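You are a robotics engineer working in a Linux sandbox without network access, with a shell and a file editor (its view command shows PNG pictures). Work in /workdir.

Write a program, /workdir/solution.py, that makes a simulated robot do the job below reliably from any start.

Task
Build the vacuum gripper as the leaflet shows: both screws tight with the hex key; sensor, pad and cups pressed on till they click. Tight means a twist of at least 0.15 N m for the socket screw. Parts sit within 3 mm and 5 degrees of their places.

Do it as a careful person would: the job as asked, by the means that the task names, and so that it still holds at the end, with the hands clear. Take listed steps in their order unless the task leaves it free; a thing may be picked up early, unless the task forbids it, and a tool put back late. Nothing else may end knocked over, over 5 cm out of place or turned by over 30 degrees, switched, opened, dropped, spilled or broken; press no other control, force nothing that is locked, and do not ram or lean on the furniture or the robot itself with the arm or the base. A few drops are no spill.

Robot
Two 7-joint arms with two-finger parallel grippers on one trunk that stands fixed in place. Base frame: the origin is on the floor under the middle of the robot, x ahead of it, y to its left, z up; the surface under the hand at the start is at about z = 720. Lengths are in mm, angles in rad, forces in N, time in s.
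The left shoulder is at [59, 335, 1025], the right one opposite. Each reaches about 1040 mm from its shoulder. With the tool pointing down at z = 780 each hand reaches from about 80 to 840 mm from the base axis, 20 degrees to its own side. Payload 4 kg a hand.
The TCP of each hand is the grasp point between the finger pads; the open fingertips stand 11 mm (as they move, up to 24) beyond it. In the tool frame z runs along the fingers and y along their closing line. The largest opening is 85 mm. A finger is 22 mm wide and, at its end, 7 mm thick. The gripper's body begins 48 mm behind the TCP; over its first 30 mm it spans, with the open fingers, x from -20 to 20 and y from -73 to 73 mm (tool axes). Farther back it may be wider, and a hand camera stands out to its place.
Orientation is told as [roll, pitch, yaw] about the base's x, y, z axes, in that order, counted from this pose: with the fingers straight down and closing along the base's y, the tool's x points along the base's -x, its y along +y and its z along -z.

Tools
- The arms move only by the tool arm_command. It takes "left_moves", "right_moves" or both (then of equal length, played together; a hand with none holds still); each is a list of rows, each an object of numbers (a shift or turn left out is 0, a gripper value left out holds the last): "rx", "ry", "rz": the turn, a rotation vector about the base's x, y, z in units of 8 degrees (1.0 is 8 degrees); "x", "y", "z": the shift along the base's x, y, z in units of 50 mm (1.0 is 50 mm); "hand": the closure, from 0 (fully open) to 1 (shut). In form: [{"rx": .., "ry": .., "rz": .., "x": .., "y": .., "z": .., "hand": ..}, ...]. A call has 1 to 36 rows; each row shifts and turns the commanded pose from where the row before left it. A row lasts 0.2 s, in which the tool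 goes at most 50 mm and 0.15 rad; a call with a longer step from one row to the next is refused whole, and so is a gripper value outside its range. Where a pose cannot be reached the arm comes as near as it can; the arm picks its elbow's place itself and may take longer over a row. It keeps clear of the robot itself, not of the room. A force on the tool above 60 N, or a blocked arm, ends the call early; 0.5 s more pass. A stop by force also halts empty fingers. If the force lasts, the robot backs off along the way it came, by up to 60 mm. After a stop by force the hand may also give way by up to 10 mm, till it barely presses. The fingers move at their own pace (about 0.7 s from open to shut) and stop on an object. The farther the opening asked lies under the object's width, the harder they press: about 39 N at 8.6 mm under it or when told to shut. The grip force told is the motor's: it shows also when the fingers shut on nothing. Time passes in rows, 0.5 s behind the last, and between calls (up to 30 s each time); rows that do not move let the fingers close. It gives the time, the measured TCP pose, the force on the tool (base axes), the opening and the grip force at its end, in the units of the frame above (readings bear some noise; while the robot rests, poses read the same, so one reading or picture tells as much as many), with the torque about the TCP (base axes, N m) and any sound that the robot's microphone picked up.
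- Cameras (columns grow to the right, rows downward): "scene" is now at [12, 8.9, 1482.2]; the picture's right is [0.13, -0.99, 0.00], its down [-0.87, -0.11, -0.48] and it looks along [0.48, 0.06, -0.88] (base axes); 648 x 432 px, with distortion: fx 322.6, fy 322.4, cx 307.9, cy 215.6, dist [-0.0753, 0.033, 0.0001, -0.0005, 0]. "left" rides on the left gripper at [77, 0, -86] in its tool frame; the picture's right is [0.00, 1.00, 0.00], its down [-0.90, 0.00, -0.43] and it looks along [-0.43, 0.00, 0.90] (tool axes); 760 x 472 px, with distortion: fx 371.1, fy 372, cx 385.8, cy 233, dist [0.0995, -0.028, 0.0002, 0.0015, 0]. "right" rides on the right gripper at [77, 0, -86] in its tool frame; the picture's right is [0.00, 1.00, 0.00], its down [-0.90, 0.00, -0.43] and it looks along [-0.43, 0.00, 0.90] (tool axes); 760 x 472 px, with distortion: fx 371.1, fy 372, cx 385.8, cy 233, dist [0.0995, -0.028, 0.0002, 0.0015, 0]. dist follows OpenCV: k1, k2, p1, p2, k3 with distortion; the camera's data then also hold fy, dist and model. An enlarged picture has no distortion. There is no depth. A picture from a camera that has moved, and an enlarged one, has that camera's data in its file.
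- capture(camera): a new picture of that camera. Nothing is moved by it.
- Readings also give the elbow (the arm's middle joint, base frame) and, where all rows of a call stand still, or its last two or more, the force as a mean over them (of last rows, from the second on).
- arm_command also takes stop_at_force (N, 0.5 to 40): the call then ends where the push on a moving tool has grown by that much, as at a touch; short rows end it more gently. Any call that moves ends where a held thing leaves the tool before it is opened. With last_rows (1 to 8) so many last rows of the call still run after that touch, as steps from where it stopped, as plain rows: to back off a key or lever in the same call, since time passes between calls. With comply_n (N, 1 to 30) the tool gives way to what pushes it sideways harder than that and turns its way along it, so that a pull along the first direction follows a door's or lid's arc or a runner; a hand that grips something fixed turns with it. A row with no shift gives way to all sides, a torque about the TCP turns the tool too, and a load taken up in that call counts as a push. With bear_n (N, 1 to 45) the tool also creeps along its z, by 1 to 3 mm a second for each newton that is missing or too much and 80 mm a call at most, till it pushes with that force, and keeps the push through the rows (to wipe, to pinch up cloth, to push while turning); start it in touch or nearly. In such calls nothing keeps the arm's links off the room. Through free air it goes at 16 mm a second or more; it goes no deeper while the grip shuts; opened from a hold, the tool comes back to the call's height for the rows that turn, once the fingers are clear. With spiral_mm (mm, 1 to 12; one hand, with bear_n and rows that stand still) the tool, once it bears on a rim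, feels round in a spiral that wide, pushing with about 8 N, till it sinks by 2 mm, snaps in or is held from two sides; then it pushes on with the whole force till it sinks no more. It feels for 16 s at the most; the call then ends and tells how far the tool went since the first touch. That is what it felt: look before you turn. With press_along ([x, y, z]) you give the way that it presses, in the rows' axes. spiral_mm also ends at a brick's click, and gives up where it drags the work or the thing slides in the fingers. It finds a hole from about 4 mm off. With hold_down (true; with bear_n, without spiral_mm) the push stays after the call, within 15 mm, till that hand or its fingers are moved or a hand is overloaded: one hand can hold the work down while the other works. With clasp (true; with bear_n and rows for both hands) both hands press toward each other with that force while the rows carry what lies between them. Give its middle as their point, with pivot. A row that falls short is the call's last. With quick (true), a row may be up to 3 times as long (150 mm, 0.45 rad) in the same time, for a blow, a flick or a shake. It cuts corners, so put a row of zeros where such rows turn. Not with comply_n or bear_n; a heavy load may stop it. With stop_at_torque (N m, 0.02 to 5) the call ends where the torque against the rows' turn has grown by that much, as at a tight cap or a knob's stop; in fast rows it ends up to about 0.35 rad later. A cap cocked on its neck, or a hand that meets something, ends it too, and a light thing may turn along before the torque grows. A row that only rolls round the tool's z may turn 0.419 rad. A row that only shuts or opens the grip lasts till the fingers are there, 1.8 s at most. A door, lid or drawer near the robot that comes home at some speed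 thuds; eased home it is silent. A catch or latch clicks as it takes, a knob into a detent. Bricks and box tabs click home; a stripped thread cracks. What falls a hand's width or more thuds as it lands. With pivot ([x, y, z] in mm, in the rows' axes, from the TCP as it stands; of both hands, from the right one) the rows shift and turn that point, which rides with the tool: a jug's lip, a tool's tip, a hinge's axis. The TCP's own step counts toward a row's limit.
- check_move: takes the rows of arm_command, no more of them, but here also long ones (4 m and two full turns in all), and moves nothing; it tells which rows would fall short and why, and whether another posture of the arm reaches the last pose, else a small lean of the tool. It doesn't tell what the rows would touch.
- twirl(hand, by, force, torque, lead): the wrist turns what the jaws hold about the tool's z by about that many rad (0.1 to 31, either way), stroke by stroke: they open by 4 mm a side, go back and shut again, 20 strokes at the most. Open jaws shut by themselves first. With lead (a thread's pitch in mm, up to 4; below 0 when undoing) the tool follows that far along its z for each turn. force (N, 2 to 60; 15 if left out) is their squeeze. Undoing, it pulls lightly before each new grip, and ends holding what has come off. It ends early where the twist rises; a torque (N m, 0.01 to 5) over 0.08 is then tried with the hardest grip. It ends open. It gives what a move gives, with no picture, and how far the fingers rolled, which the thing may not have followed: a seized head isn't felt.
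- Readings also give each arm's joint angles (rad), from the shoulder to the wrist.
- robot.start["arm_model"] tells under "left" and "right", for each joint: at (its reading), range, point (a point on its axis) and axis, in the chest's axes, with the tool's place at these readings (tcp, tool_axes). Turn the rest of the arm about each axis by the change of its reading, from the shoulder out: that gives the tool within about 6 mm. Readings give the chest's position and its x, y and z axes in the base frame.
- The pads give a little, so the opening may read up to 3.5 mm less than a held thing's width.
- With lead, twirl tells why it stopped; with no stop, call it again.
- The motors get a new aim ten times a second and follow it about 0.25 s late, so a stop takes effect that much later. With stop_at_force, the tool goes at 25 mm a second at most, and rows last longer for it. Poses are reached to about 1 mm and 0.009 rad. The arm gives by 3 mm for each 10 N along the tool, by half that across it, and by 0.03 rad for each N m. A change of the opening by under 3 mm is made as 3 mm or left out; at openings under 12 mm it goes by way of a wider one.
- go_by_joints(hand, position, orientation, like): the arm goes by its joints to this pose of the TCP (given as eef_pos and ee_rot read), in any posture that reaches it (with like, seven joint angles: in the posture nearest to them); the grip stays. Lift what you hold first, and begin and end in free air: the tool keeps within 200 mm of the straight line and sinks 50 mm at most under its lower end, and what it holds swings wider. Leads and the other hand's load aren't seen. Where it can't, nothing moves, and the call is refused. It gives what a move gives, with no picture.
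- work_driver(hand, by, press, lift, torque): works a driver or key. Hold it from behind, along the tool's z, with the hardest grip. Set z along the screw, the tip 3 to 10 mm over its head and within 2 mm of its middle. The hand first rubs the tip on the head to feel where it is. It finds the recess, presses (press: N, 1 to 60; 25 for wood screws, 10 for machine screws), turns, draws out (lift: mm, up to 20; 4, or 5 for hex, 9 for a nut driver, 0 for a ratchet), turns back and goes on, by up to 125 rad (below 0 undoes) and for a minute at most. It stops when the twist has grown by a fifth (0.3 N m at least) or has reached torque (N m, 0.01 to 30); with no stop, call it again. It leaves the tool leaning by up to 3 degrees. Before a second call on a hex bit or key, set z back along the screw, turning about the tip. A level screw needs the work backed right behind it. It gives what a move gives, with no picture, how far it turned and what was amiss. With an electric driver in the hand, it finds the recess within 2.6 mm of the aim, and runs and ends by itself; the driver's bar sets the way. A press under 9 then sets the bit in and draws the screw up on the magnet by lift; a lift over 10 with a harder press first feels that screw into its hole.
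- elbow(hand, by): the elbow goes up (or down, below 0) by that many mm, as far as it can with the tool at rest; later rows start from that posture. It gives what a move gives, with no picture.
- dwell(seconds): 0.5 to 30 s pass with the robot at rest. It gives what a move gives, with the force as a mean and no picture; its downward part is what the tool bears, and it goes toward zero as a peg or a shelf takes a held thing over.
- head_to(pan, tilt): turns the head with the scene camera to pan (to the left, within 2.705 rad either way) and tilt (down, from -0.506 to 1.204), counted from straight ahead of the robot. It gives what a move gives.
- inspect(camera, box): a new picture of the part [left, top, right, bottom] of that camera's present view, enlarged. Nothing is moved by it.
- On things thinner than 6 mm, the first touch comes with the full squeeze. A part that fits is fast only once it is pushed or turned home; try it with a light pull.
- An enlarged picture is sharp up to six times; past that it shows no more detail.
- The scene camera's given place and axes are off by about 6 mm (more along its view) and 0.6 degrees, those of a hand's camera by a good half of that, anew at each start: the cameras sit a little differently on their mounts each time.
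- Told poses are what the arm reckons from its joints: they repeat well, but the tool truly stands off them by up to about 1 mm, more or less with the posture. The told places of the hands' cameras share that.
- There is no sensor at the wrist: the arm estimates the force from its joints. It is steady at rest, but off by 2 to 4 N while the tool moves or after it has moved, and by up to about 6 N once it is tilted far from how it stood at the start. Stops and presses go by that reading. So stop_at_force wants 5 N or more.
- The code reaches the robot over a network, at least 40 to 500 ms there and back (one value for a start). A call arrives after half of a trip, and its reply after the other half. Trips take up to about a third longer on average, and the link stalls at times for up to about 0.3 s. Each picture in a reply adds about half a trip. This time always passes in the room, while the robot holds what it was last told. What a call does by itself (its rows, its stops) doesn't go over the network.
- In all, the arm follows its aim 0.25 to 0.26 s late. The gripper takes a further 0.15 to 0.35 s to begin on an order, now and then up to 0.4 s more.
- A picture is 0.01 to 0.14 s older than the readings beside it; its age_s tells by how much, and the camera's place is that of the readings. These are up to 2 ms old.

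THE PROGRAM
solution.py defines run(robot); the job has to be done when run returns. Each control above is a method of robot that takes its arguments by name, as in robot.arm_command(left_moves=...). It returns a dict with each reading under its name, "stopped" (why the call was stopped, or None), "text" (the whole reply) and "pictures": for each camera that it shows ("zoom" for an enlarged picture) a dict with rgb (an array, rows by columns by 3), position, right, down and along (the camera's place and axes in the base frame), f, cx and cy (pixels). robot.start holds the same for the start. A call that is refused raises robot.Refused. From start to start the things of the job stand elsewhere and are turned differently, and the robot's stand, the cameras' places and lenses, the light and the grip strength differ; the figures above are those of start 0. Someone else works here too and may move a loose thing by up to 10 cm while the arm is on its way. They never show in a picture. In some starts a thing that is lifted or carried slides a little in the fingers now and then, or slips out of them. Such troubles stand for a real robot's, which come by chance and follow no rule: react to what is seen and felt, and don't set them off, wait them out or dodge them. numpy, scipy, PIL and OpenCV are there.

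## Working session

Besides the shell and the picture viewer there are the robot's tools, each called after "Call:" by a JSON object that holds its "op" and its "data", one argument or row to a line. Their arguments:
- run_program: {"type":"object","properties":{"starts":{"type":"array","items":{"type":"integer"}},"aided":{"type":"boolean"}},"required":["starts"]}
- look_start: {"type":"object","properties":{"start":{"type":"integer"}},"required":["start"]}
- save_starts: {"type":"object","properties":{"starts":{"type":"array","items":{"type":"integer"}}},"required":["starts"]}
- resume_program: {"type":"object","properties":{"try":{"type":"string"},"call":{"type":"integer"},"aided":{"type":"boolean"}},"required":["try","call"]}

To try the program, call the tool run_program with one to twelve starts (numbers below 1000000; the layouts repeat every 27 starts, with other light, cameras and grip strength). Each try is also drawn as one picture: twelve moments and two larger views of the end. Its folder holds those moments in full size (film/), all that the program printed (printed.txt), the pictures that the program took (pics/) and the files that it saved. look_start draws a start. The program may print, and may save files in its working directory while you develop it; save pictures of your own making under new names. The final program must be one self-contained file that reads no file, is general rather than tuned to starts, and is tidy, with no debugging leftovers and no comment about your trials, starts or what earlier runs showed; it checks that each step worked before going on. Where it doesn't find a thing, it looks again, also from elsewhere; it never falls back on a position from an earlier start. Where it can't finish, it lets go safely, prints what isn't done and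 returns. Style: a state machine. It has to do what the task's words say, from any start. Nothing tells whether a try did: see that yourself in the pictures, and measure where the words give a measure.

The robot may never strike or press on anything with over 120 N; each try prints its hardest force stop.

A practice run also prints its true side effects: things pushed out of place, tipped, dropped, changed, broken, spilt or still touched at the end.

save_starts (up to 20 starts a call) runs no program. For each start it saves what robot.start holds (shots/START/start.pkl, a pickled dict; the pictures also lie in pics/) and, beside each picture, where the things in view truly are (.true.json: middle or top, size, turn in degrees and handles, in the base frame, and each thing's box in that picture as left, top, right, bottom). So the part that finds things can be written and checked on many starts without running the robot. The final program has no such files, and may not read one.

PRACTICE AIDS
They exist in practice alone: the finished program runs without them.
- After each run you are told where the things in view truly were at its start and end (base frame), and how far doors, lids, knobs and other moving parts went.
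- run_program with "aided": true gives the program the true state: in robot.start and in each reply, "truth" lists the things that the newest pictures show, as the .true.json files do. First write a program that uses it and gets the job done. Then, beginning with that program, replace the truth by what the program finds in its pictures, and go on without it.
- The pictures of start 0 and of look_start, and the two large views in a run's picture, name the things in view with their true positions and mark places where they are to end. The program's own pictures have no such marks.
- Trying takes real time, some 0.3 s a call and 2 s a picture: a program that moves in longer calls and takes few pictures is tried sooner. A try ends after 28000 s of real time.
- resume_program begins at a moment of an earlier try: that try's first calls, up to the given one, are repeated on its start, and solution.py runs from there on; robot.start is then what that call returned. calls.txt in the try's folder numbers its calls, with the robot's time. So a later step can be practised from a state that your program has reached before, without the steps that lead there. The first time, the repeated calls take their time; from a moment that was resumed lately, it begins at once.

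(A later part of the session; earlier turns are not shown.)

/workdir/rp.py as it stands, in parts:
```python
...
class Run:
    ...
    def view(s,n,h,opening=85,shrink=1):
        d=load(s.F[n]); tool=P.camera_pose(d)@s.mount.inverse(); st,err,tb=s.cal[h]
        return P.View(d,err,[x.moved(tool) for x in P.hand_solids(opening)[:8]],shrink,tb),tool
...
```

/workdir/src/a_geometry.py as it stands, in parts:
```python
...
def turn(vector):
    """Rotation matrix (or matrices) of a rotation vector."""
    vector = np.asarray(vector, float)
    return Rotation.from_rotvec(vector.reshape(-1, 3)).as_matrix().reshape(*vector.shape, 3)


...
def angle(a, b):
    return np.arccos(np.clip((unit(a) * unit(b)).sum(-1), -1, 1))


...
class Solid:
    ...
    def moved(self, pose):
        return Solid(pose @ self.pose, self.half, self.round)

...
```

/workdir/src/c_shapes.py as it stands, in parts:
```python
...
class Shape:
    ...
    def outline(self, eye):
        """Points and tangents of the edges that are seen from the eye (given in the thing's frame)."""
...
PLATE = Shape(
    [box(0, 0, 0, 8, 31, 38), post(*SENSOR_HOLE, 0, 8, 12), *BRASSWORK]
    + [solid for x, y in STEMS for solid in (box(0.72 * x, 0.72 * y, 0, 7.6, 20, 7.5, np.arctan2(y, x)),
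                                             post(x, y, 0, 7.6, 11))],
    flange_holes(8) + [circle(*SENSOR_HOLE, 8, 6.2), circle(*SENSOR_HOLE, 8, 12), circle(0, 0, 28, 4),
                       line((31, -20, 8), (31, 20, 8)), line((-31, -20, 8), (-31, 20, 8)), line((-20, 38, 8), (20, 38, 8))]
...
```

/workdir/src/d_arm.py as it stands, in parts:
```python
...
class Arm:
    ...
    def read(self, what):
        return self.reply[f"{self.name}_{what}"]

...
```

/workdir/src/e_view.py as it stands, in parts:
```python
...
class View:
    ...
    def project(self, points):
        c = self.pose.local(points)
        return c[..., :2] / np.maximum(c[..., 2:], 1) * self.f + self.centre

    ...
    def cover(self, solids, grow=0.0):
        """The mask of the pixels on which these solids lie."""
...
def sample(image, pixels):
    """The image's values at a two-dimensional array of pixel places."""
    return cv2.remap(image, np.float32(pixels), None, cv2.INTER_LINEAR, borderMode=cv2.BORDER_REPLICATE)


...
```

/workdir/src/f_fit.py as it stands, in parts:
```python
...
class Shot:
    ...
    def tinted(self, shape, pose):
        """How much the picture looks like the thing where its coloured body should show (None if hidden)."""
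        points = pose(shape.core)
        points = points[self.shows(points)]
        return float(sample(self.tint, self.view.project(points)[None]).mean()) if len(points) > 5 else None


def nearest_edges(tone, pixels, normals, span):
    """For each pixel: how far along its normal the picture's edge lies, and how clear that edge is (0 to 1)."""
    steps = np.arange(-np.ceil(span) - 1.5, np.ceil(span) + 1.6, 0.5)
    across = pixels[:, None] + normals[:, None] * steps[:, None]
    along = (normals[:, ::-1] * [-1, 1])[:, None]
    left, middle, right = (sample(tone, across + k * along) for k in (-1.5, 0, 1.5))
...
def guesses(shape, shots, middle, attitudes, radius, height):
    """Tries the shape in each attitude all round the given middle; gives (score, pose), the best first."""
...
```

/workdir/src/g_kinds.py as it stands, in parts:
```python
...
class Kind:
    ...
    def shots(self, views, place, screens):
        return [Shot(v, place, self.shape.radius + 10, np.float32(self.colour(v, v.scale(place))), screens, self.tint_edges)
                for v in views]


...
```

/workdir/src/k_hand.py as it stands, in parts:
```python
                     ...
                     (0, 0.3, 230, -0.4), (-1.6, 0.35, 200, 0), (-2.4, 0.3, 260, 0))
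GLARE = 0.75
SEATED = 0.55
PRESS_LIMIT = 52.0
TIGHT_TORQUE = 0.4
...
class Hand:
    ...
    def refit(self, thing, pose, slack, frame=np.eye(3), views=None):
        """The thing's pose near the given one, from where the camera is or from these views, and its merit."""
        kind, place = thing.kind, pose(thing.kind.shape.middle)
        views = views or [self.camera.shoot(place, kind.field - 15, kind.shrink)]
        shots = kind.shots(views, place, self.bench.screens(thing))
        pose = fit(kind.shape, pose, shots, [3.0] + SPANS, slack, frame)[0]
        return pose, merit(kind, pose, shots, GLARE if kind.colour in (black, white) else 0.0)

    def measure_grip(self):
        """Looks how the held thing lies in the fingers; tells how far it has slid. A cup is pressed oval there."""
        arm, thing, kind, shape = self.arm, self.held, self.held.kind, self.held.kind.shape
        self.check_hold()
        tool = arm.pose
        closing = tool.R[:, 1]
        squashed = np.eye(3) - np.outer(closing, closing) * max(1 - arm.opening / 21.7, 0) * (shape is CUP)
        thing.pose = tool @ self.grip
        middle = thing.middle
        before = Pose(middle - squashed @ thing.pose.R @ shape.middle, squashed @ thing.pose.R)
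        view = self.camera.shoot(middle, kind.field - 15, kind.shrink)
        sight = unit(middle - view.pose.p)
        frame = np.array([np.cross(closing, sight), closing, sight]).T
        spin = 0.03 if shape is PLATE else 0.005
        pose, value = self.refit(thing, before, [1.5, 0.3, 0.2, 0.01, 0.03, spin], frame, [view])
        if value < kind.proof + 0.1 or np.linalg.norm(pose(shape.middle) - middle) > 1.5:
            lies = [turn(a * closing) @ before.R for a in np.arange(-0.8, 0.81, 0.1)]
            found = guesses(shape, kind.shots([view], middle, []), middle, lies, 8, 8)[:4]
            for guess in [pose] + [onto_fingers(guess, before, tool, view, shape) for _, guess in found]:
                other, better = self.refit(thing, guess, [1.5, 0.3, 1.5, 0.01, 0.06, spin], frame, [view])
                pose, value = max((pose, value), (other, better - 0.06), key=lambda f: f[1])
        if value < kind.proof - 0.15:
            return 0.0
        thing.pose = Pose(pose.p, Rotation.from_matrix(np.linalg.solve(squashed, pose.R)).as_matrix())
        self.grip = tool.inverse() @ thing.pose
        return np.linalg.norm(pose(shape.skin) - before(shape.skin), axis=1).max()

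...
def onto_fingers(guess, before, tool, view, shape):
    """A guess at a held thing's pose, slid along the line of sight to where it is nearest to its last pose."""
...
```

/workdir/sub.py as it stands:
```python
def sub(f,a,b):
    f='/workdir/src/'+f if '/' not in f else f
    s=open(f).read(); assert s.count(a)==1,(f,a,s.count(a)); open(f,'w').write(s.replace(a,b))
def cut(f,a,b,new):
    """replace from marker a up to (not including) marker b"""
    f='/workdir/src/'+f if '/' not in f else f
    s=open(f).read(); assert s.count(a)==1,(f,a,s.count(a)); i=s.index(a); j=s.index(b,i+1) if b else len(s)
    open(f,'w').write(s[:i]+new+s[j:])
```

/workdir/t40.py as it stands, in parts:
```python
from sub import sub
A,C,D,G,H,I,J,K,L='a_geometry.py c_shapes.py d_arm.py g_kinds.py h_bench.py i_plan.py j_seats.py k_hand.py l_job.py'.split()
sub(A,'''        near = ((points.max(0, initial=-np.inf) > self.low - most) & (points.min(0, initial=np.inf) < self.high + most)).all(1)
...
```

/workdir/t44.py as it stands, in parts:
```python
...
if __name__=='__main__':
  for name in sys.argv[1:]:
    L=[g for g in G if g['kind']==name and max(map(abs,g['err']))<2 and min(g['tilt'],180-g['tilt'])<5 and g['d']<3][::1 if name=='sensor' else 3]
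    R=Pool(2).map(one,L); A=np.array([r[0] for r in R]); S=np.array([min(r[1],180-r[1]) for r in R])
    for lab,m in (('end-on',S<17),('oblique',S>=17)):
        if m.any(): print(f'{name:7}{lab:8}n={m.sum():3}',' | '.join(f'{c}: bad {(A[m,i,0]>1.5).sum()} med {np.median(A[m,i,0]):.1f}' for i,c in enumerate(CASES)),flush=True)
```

View /workdir/v/b.png

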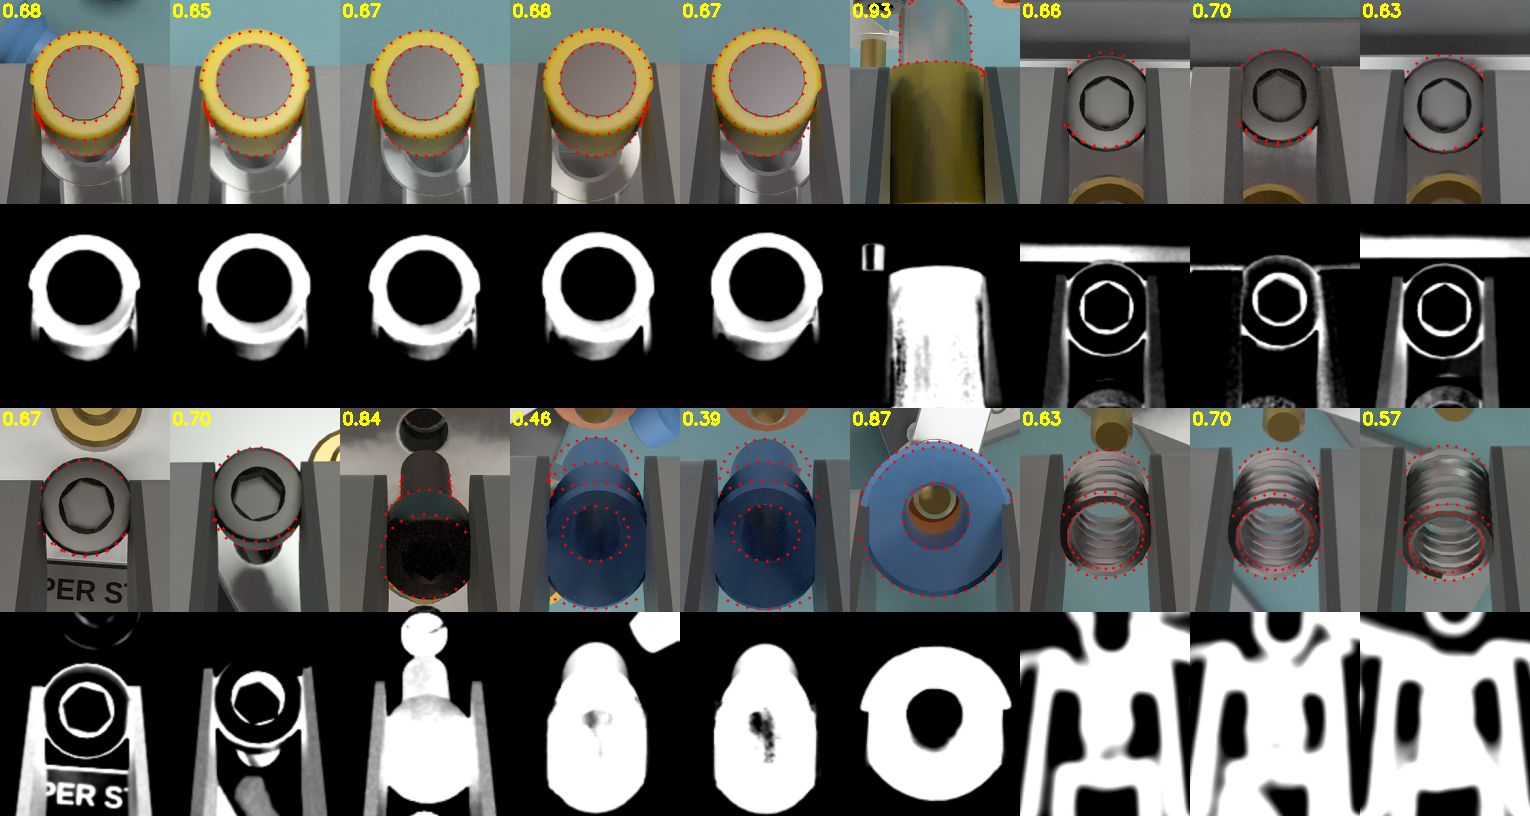

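```bash
cd /workdir && python3 - <<'E'
from sub import sub,cut
sub('f_fit.py','''        return float(sample(self.tint, self.view.project(points)[None]).mean()) if len(points) > 5 else None
''','''        return float(sample(self.tint, self.view.project(points)[None]).mean()) if len(points) > 5 else None

    def spill(self, shape, pose):
        """The share of the thing's colour that lies just outside its outline."""
        solids = [solid.moved(pose) for solid in shape.solids]
        near = self.tint * self.view.cover(solids, 4.0)
        return float(near[~self.view.cover(solids, 0.5)].sum() / (near.sum() + 1))
''')
cut('k_hand.py','''        spin = 0.03 if shape is PLATE else 0.005''','''        if value < kind.proof - 0.15:
            return 0.0''','''        spin, shot = 0.03 if shape is PLATE else 0.005, kind.shots([view], middle, [])[0]

        def doubt(pose):
            """What speaks against a pose: colour that it does not explain, and a turn, which is rarer than a slide."""
            return WS * shot.spill(shape, pose) * (kind.tint_edges > 0) + WT * angle(pose.axis, before.axis)

        pose, value = self.refit(thing, before, [1.5, 0.3, 0.2, 0.01, 0.03, spin], frame, [view])
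        if value - doubt(pose) < kind.proof + TRIG or np.linalg.norm(pose(shape.middle) - middle) > 1.5:
            lies = [turn(a * closing) @ before.R for a in np.arange(-0.8, 0.81, 0.1)]
            found = guesses(shape, [shot], middle, [before.R], 8, 8) + guesses(shape, [shot], middle, lies, 8, 8)[:NG]
            for guess in [pose] + [onto_fingers(guess, before, tool, view, shape) for _, guess in found]:
                other, better = self.refit(thing, guess, [1.5, 0.3, 1.5, 0.01, TS, spin], frame, [view])
                pose, value = max((pose, value), (other, better - 0.06), key=lambda f: f[1] - doubt(f[0]))
''')
sub('k_hand.py','GLARE = 0.75\n','GLARE = 0.75\nWS, WT, TRIG, NG, TS = 4, 0.7, 0.1, 4, 0.06\n')
s=open('t44.py').read()
s=s.replace("  for name in sys.argv[1:]:","  P.WS,P.WT,P.TRIG,P.NG,P.TS=eval(sys.argv[1]); print(sys.argv[1])\n  for name in sys.argv[2:]:")
s=s.replace("min(g['tilt'],180-g['tilt'])<5 and g['d']<3][::1 if name=='sensor' else 3]","g['mid'][2]>790 and min(g['tilt'],180-g['tilt'])<5 and g['d']<3][::1 if name in('sensor','screw') else 3]")
s=s.replace("(0,3))","(0,3),(0,-3))").replace("f'{c}: bad {(A[m,i,0]>1.5).sum()} med {np.median(A[m,i,0]):.1f}'","f'{c}:{(A[m,i,0]>1.5).sum():2} {np.median(A[m,i,0]):.1f}'")
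open('t44.py','w').write(s)
E
for p in "4,0.7,0.1,4,0.06" "4,1.5,0.1,4,0.06" "8,0.7,0.1,6,0.06"; do python3 t44.py $p sensor screw; done
```

```text
4,0.7,0.1,4,0.06
sensor end-on  n= 18 (0, 0): 0 0.1 | (3, 0.7): 5 0.5 | (-3, -0.7): 1 0.3 | (10, 0):10 5.3 | (-10, 0):14 4.7 | (0, 3): 2 0.2 | (0, -3): 1 0.1
sensor oblique n=  3 (0, 0): 0 0.3 | (3, 0.7): 3 1.9 | (-3, -0.7): 2 1.5 | (10, 0): 3 4.3 | (-10, 0): 3 4.0 | (0, 3): 1 0.8 | (0, -3): 3 1.9
screw  end-on  n= 29 (0, 0): 0 0.1 | (3, 0.7):18 1.6 | (-3, -0.7): 6 1.1 | (10, 0):29 4.5 | (-10, 0):27 4.4 | (0, 3): 4 0.3 | (0, -3): 1 0.3
screw  oblique n= 10 (0, 0): 0 0.2 | (3, 0.7): 1 1.1 | (-3, -0.7): 3 1.4 | (10, 0): 8 4.0 | (-10, 0):10 4.1 | (0, 3): 4 1.4 | (0, -3): 4 1.2
4,1.5,0.1,4,0.06
sensor end-on  n= 18 (0, 0): 0 0.1 | (3, 0.7): 5 0.5 | (-3, -0.7): 0 0.3 | (10, 0):14 5.4 | (-10, 0):18 4.9 | (0, 3): 0 0.2 | (0, -3): 0 0.1
sensor oblique n=  3 (0, 0): 0 0.3 | (3, 0.7): 3 1.9 | (-3, -0.7): 2 1.5 | (10, 0): 3 4.3 | (-10, 0): 3 4.0 | (0, 3): 2 1.7 | (0, -3): 3 1.7
screw  end-on  n= 29 (0, 0): 0 0.1 | (3, 0.7):18 1.6 | (-3, -0.7): 6 1.1 | (10, 0):29 4.5 | (-10, 0):29 4.4 | (0, 3): 3 0.3 | (0, -3): 2 0.3
screw  oblique n= 10 (0, 0): 0 0.2 | (3, 0.7): 1 1.1 | (-3, -0.7): 3 1.4 | (10, 0):10 4.0 | (-10, 0): 9 4.0 | (0, 3): 4 1.4 | (0, -3): 4 1.3
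8,0.7,0.1,6,0.06
sensor end-on  n= 18 (0, 0): 1 0.1 | (3, 0.7): 1 0.4 | (-3, -0.7): 1 0.3 | (10, 0): 4 0.3 | (-10, 0):18 4.9 | (0, 3): 1 0.2 | (0, -3): 1 0.1
sensor oblique n=  3 (0, 0): 0 0.3 | (3, 0.7): 3 1.9 | (-3, -0.7): 2 1.5 | (10, 0): 3 4.3 | (-10, 0): 3 4.0 | (0, 3): 2 1.7 | (0, -3): 3 1.9
screw  end-on  n= 29 (0, 0): 0 0.1 | (3, 0.7):18 1.6 | (-3, -0.7): 6 1.1 | (10, 0):29 4.5 | (-10, 0):27 4.4 | (0, 3): 4 0.3 | (0, -3): 1 0.3
screw  oblique n= 10 (0, 0): 0 0.2 | (3, 0.7): 1 1.1 | (-3, -0.7): 3 1.4 | (10, 0): 8 4.0 | (-10, 0):10 4.1 | (0, 3): 4 1.4 | (0, -3): 4 1.2
```

```bash
cd /workdir && cmp <(cat src_024/*.py) solution.py && echo SAME && wc -l solution.py && diff -ru src_024 src | head -150
```

```text
SAME
2310 solution.py
diff -ru src_024/f_fit.py src/f_fit.py
--- src_024/f_fit.py	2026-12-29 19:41:30.648047585 +0000
+++ src/f_fit.py	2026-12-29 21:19:40.238038404 +0000
@@ -35,6 +35,12 @@
         points = points[self.shows(points)]
         return float(sample(self.tint, self.view.project(points)[None]).mean()) if len(points) > 5 else None
 
+    def spill(self, shape, pose):
+        """The share of the thing's colour that lies just outside its outline."""
+        solids = [solid.moved(pose) for solid in shape.solids]
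+        near = self.tint * self.view.cover(solids, 4.0)
+        return float(near[~self.view.cover(solids, 0.5)].sum() / (near.sum() + 1))
+
 
 def nearest_edges(tone, pixels, normals, span):
     """For each pixel: how far along its normal the picture's edge lies, and how clear that edge is (0 to 1)."""
diff -ru src_024/k_hand.py src/k_hand.py
--- src_024/k_hand.py	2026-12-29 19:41:30.648180867 +0000
+++ src/k_hand.py	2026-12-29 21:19:40.239026708 +0000
@@ -6,6 +6,7 @@
 CALIBRATION_VIEWS = ((0, 0.45, 230, 0.4), (1.6, 0.35, 200, 0), (2.4, 0.3, 260, 0),
                      (0, 0.3, 230, -0.4), (-1.6, 0.35, 200, 0), (-2.4, 0.3, 260, 0))
 GLARE = 0.75
+WS, WT, TRIG, NG, TS = 4, 0.7, 0.1, 4, 0.06
 SEATED = 0.55
 PRESS_LIMIT = 52.0
 TIGHT_TORQUE = 0.4
@@ -159,14 +160,19 @@
         view = self.camera.shoot(middle, kind.field - 15, kind.shrink)
         sight = unit(middle - view.pose.p)
         frame = np.array([np.cross(closing, sight), closing, sight]).T
-        spin = 0.03 if shape is PLATE else 0.005
+        spin, shot = 0.03 if shape is PLATE else 0.005, kind.shots([view], middle, [])[0]
+
+        def doubt(pose):
+            """What speaks against a pose: colour that it does not explain, and a turn, which is rarer than a slide."""
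+            return WS * shot.spill(shape, pose) * (kind.tint_edges > 0) + WT * angle(pose.axis, before.axis)
+
         pose, value = self.refit(thing, before, [1.5, 0.3, 0.2, 0.01, 0.03, spin], frame, [view])
-        if value < kind.proof + 0.1 or np.linalg.norm(pose(shape.middle) - middle) > 1.5:
+        if value - doubt(pose) < kind.proof + TRIG or np.linalg.norm(pose(shape.middle) - middle) > 1.5:
             lies = [turn(a * closing) @ before.R for a in np.arange(-0.8, 0.81, 0.1)]
-            found = guesses(shape, kind.shots([view], middle, []), middle, lies, 8, 8)[:4]
+            found = guesses(shape, [shot], middle, [before.R], 8, 8) + guesses(shape, [shot], middle, lies, 8, 8)[:NG]
             for guess in [pose] + [onto_fingers(guess, before, tool, view, shape) for _, guess in found]:
-                other, better = self.refit(thing, guess, [1.5, 0.3, 1.5, 0.01, 0.06, spin], frame, [view])
-                pose, value = max((pose, value), (other, better - 0.06), key=lambda f: f[1])
+                other, better = self.refit(thing, guess, [1.5, 0.3, 1.5, 0.01, TS, spin], frame, [view])
+                pose, value = max((pose, value), (other, better - 0.06), key=lambda f: f[1] - doubt(f[0]))
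         if value < kind.proof - 0.15:
             return 0.0
         thing.pose = Pose(pose.p, Rotation.from_matrix(np.linalg.solve(squashed, pose.R)).as_matrix())
```

```bash
cd /workdir && cat t44.py && wc -l src/*.py
```

```text
"""measure_grip on logged in-hand looks, from the logged grip and from tilted / shifted ones."""
import sys,pickle,numpy as np,cv2,prog as P,collections,types
from multiprocessing import Pool
G=pickle.load(open('v/grips.pkl','rb'))
def setup(g):
    kind=P.KINDS[g['kind']]; p=dict(g['pic']); p['rgb']=cv2.imread(g['file'])[...,::-1]
    tp,tR,op=p['tool'][0]; tool=P.Pose(tp,tR)
    v=P.View(p,g['error'],[s.moved(tool) for s in P.hand_solids(round(op))[:8]],kind.shrink,g['table'])
    t,a=np.radians(g['t']),np.radians(g['at']); axis=np.array([np.sin(t)*np.cos(a),np.sin(t)*np.sin(a),np.cos(t)])
    return kind,v,tool,op,P.Pose(g['origin'],P.turn(P.swing(P.UP,axis)))
def measure(kind,v,tool,op,grip):
    h=P.Hand.__new__(P.Hand); h.arm=types.SimpleNamespace(pose=tool,opening=op); h.check_hold=lambda:None
    h.camera=types.SimpleNamespace(shoot=lambda *a:v); h.bench=types.SimpleNamespace(screens=lambda *a:[])
    h.held=P.Thing(kind,tool@grip); h.grip=grip; h.measure_grip(); return h.grip
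def tilted(kind,grip,deg,shift=0):
    top=grip(P.UP*kind.shape.height*0.8); R=P.turn([0,np.radians(deg),0])
    return P.Pose(top+R@(grip.p-top)+[shift,0,0],R@grip.R)
CASES=((0,0),(3,.7),(-3,-.7),(10,0),(-10,0),(0,3),(0,-3))
def one(g):
    kind,v,tool,op,grip=setup(g); cv2.setNumThreads(1); out=[]
    for deg,s in CASES:
        r=measure(kind,v,tool,op,tilted(kind,grip,deg,s)); d=tool.R@(r.p-grip.p)
        out.append((np.hypot(*d[:2]),np.degrees(P.angle(r.axis,grip.axis))))
    return out,np.degrees(P.angle((tool@grip).axis,v.pose.p-(tool@grip)(kind.shape.middle)))
if __name__=='__main__':
  P.WS,P.WT,P.TRIG,P.NG,P.TS=eval(sys.argv[1]); print(sys.argv[1])
  for name in sys.argv[2:]:
    L=[g for g in G if g['kind']==name and max(map(abs,g['err']))<2 and g['mid'][2]>790 and min(g['tilt'],180-g['tilt'])<5 and g['d']<3][::1 if name in('sensor','screw') else 3]
    R=Pool(2).map(one,L); A=np.array([r[0] for r in R]); S=np.array([min(r[1],180-r[1]) for r in R])
    for lab,m in (('end-on',S<17),('oblique',S>=17)):
        if m.any(): print(f'{name:7}{lab:8}n={m.sum():3}',' | '.join(f'{c}:{(A[m,i,0]>1.5).sum():2} {np.median(A[m,i,0]):.1f}' for i,c in enumerate(CASES)),flush=True)
dev.py (trace->log.txt, o*.jpg overlays, ck*.pkl checkpoints for resume; touch KEEP to save raw pictures) + prog.py (execs src); solution.py = thin wrapper while developing
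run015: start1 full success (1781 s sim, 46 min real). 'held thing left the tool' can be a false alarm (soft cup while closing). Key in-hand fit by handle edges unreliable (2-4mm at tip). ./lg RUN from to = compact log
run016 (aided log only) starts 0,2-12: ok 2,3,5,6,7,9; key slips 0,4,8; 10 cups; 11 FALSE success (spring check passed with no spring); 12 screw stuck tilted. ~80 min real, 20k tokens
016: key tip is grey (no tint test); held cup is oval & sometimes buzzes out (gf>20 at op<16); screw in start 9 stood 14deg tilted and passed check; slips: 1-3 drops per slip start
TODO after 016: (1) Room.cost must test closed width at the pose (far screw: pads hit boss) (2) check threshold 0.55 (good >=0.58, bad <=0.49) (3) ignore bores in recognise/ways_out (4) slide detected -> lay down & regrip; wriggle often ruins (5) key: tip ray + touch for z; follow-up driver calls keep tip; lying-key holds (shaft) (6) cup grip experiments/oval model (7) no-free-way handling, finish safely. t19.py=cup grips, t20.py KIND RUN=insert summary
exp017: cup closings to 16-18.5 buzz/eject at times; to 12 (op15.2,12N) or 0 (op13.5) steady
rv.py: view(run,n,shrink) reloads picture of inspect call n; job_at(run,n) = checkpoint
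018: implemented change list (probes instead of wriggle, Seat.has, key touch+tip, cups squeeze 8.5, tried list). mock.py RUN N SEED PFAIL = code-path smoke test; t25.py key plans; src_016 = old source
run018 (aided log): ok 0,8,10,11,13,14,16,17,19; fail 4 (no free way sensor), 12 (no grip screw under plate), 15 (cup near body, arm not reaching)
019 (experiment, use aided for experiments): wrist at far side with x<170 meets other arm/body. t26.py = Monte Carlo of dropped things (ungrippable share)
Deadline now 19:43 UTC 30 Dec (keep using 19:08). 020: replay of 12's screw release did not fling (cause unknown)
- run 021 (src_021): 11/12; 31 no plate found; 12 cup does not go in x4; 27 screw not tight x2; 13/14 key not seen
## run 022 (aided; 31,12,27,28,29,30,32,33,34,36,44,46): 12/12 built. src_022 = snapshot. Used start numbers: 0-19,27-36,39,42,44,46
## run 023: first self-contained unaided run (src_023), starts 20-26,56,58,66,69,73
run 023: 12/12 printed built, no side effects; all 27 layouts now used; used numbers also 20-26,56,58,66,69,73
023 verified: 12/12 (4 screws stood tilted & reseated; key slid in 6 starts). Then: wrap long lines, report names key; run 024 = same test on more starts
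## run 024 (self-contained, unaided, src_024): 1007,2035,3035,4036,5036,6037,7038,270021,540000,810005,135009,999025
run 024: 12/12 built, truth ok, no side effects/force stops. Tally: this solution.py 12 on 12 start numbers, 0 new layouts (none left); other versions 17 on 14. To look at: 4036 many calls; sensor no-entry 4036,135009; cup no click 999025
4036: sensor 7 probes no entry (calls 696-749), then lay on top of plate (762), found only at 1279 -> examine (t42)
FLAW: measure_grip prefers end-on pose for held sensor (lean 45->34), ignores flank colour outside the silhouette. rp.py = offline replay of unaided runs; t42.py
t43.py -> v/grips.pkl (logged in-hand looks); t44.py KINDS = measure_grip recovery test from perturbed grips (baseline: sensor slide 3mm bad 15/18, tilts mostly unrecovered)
   169 src/a_geometry.py
    59 src/b_hand.py
   140 src/c_shapes.py
   189 src/d_arm.py
   116 src/e_view.py
   154 src/f_fit.py
   141 src/g_kinds.py
   156 src/h_bench.py
   340 src/i_plan.py
    52 src/j_seats.py
   442 src/k_hand.py
   364 src/l_job.py
  2322 total
```

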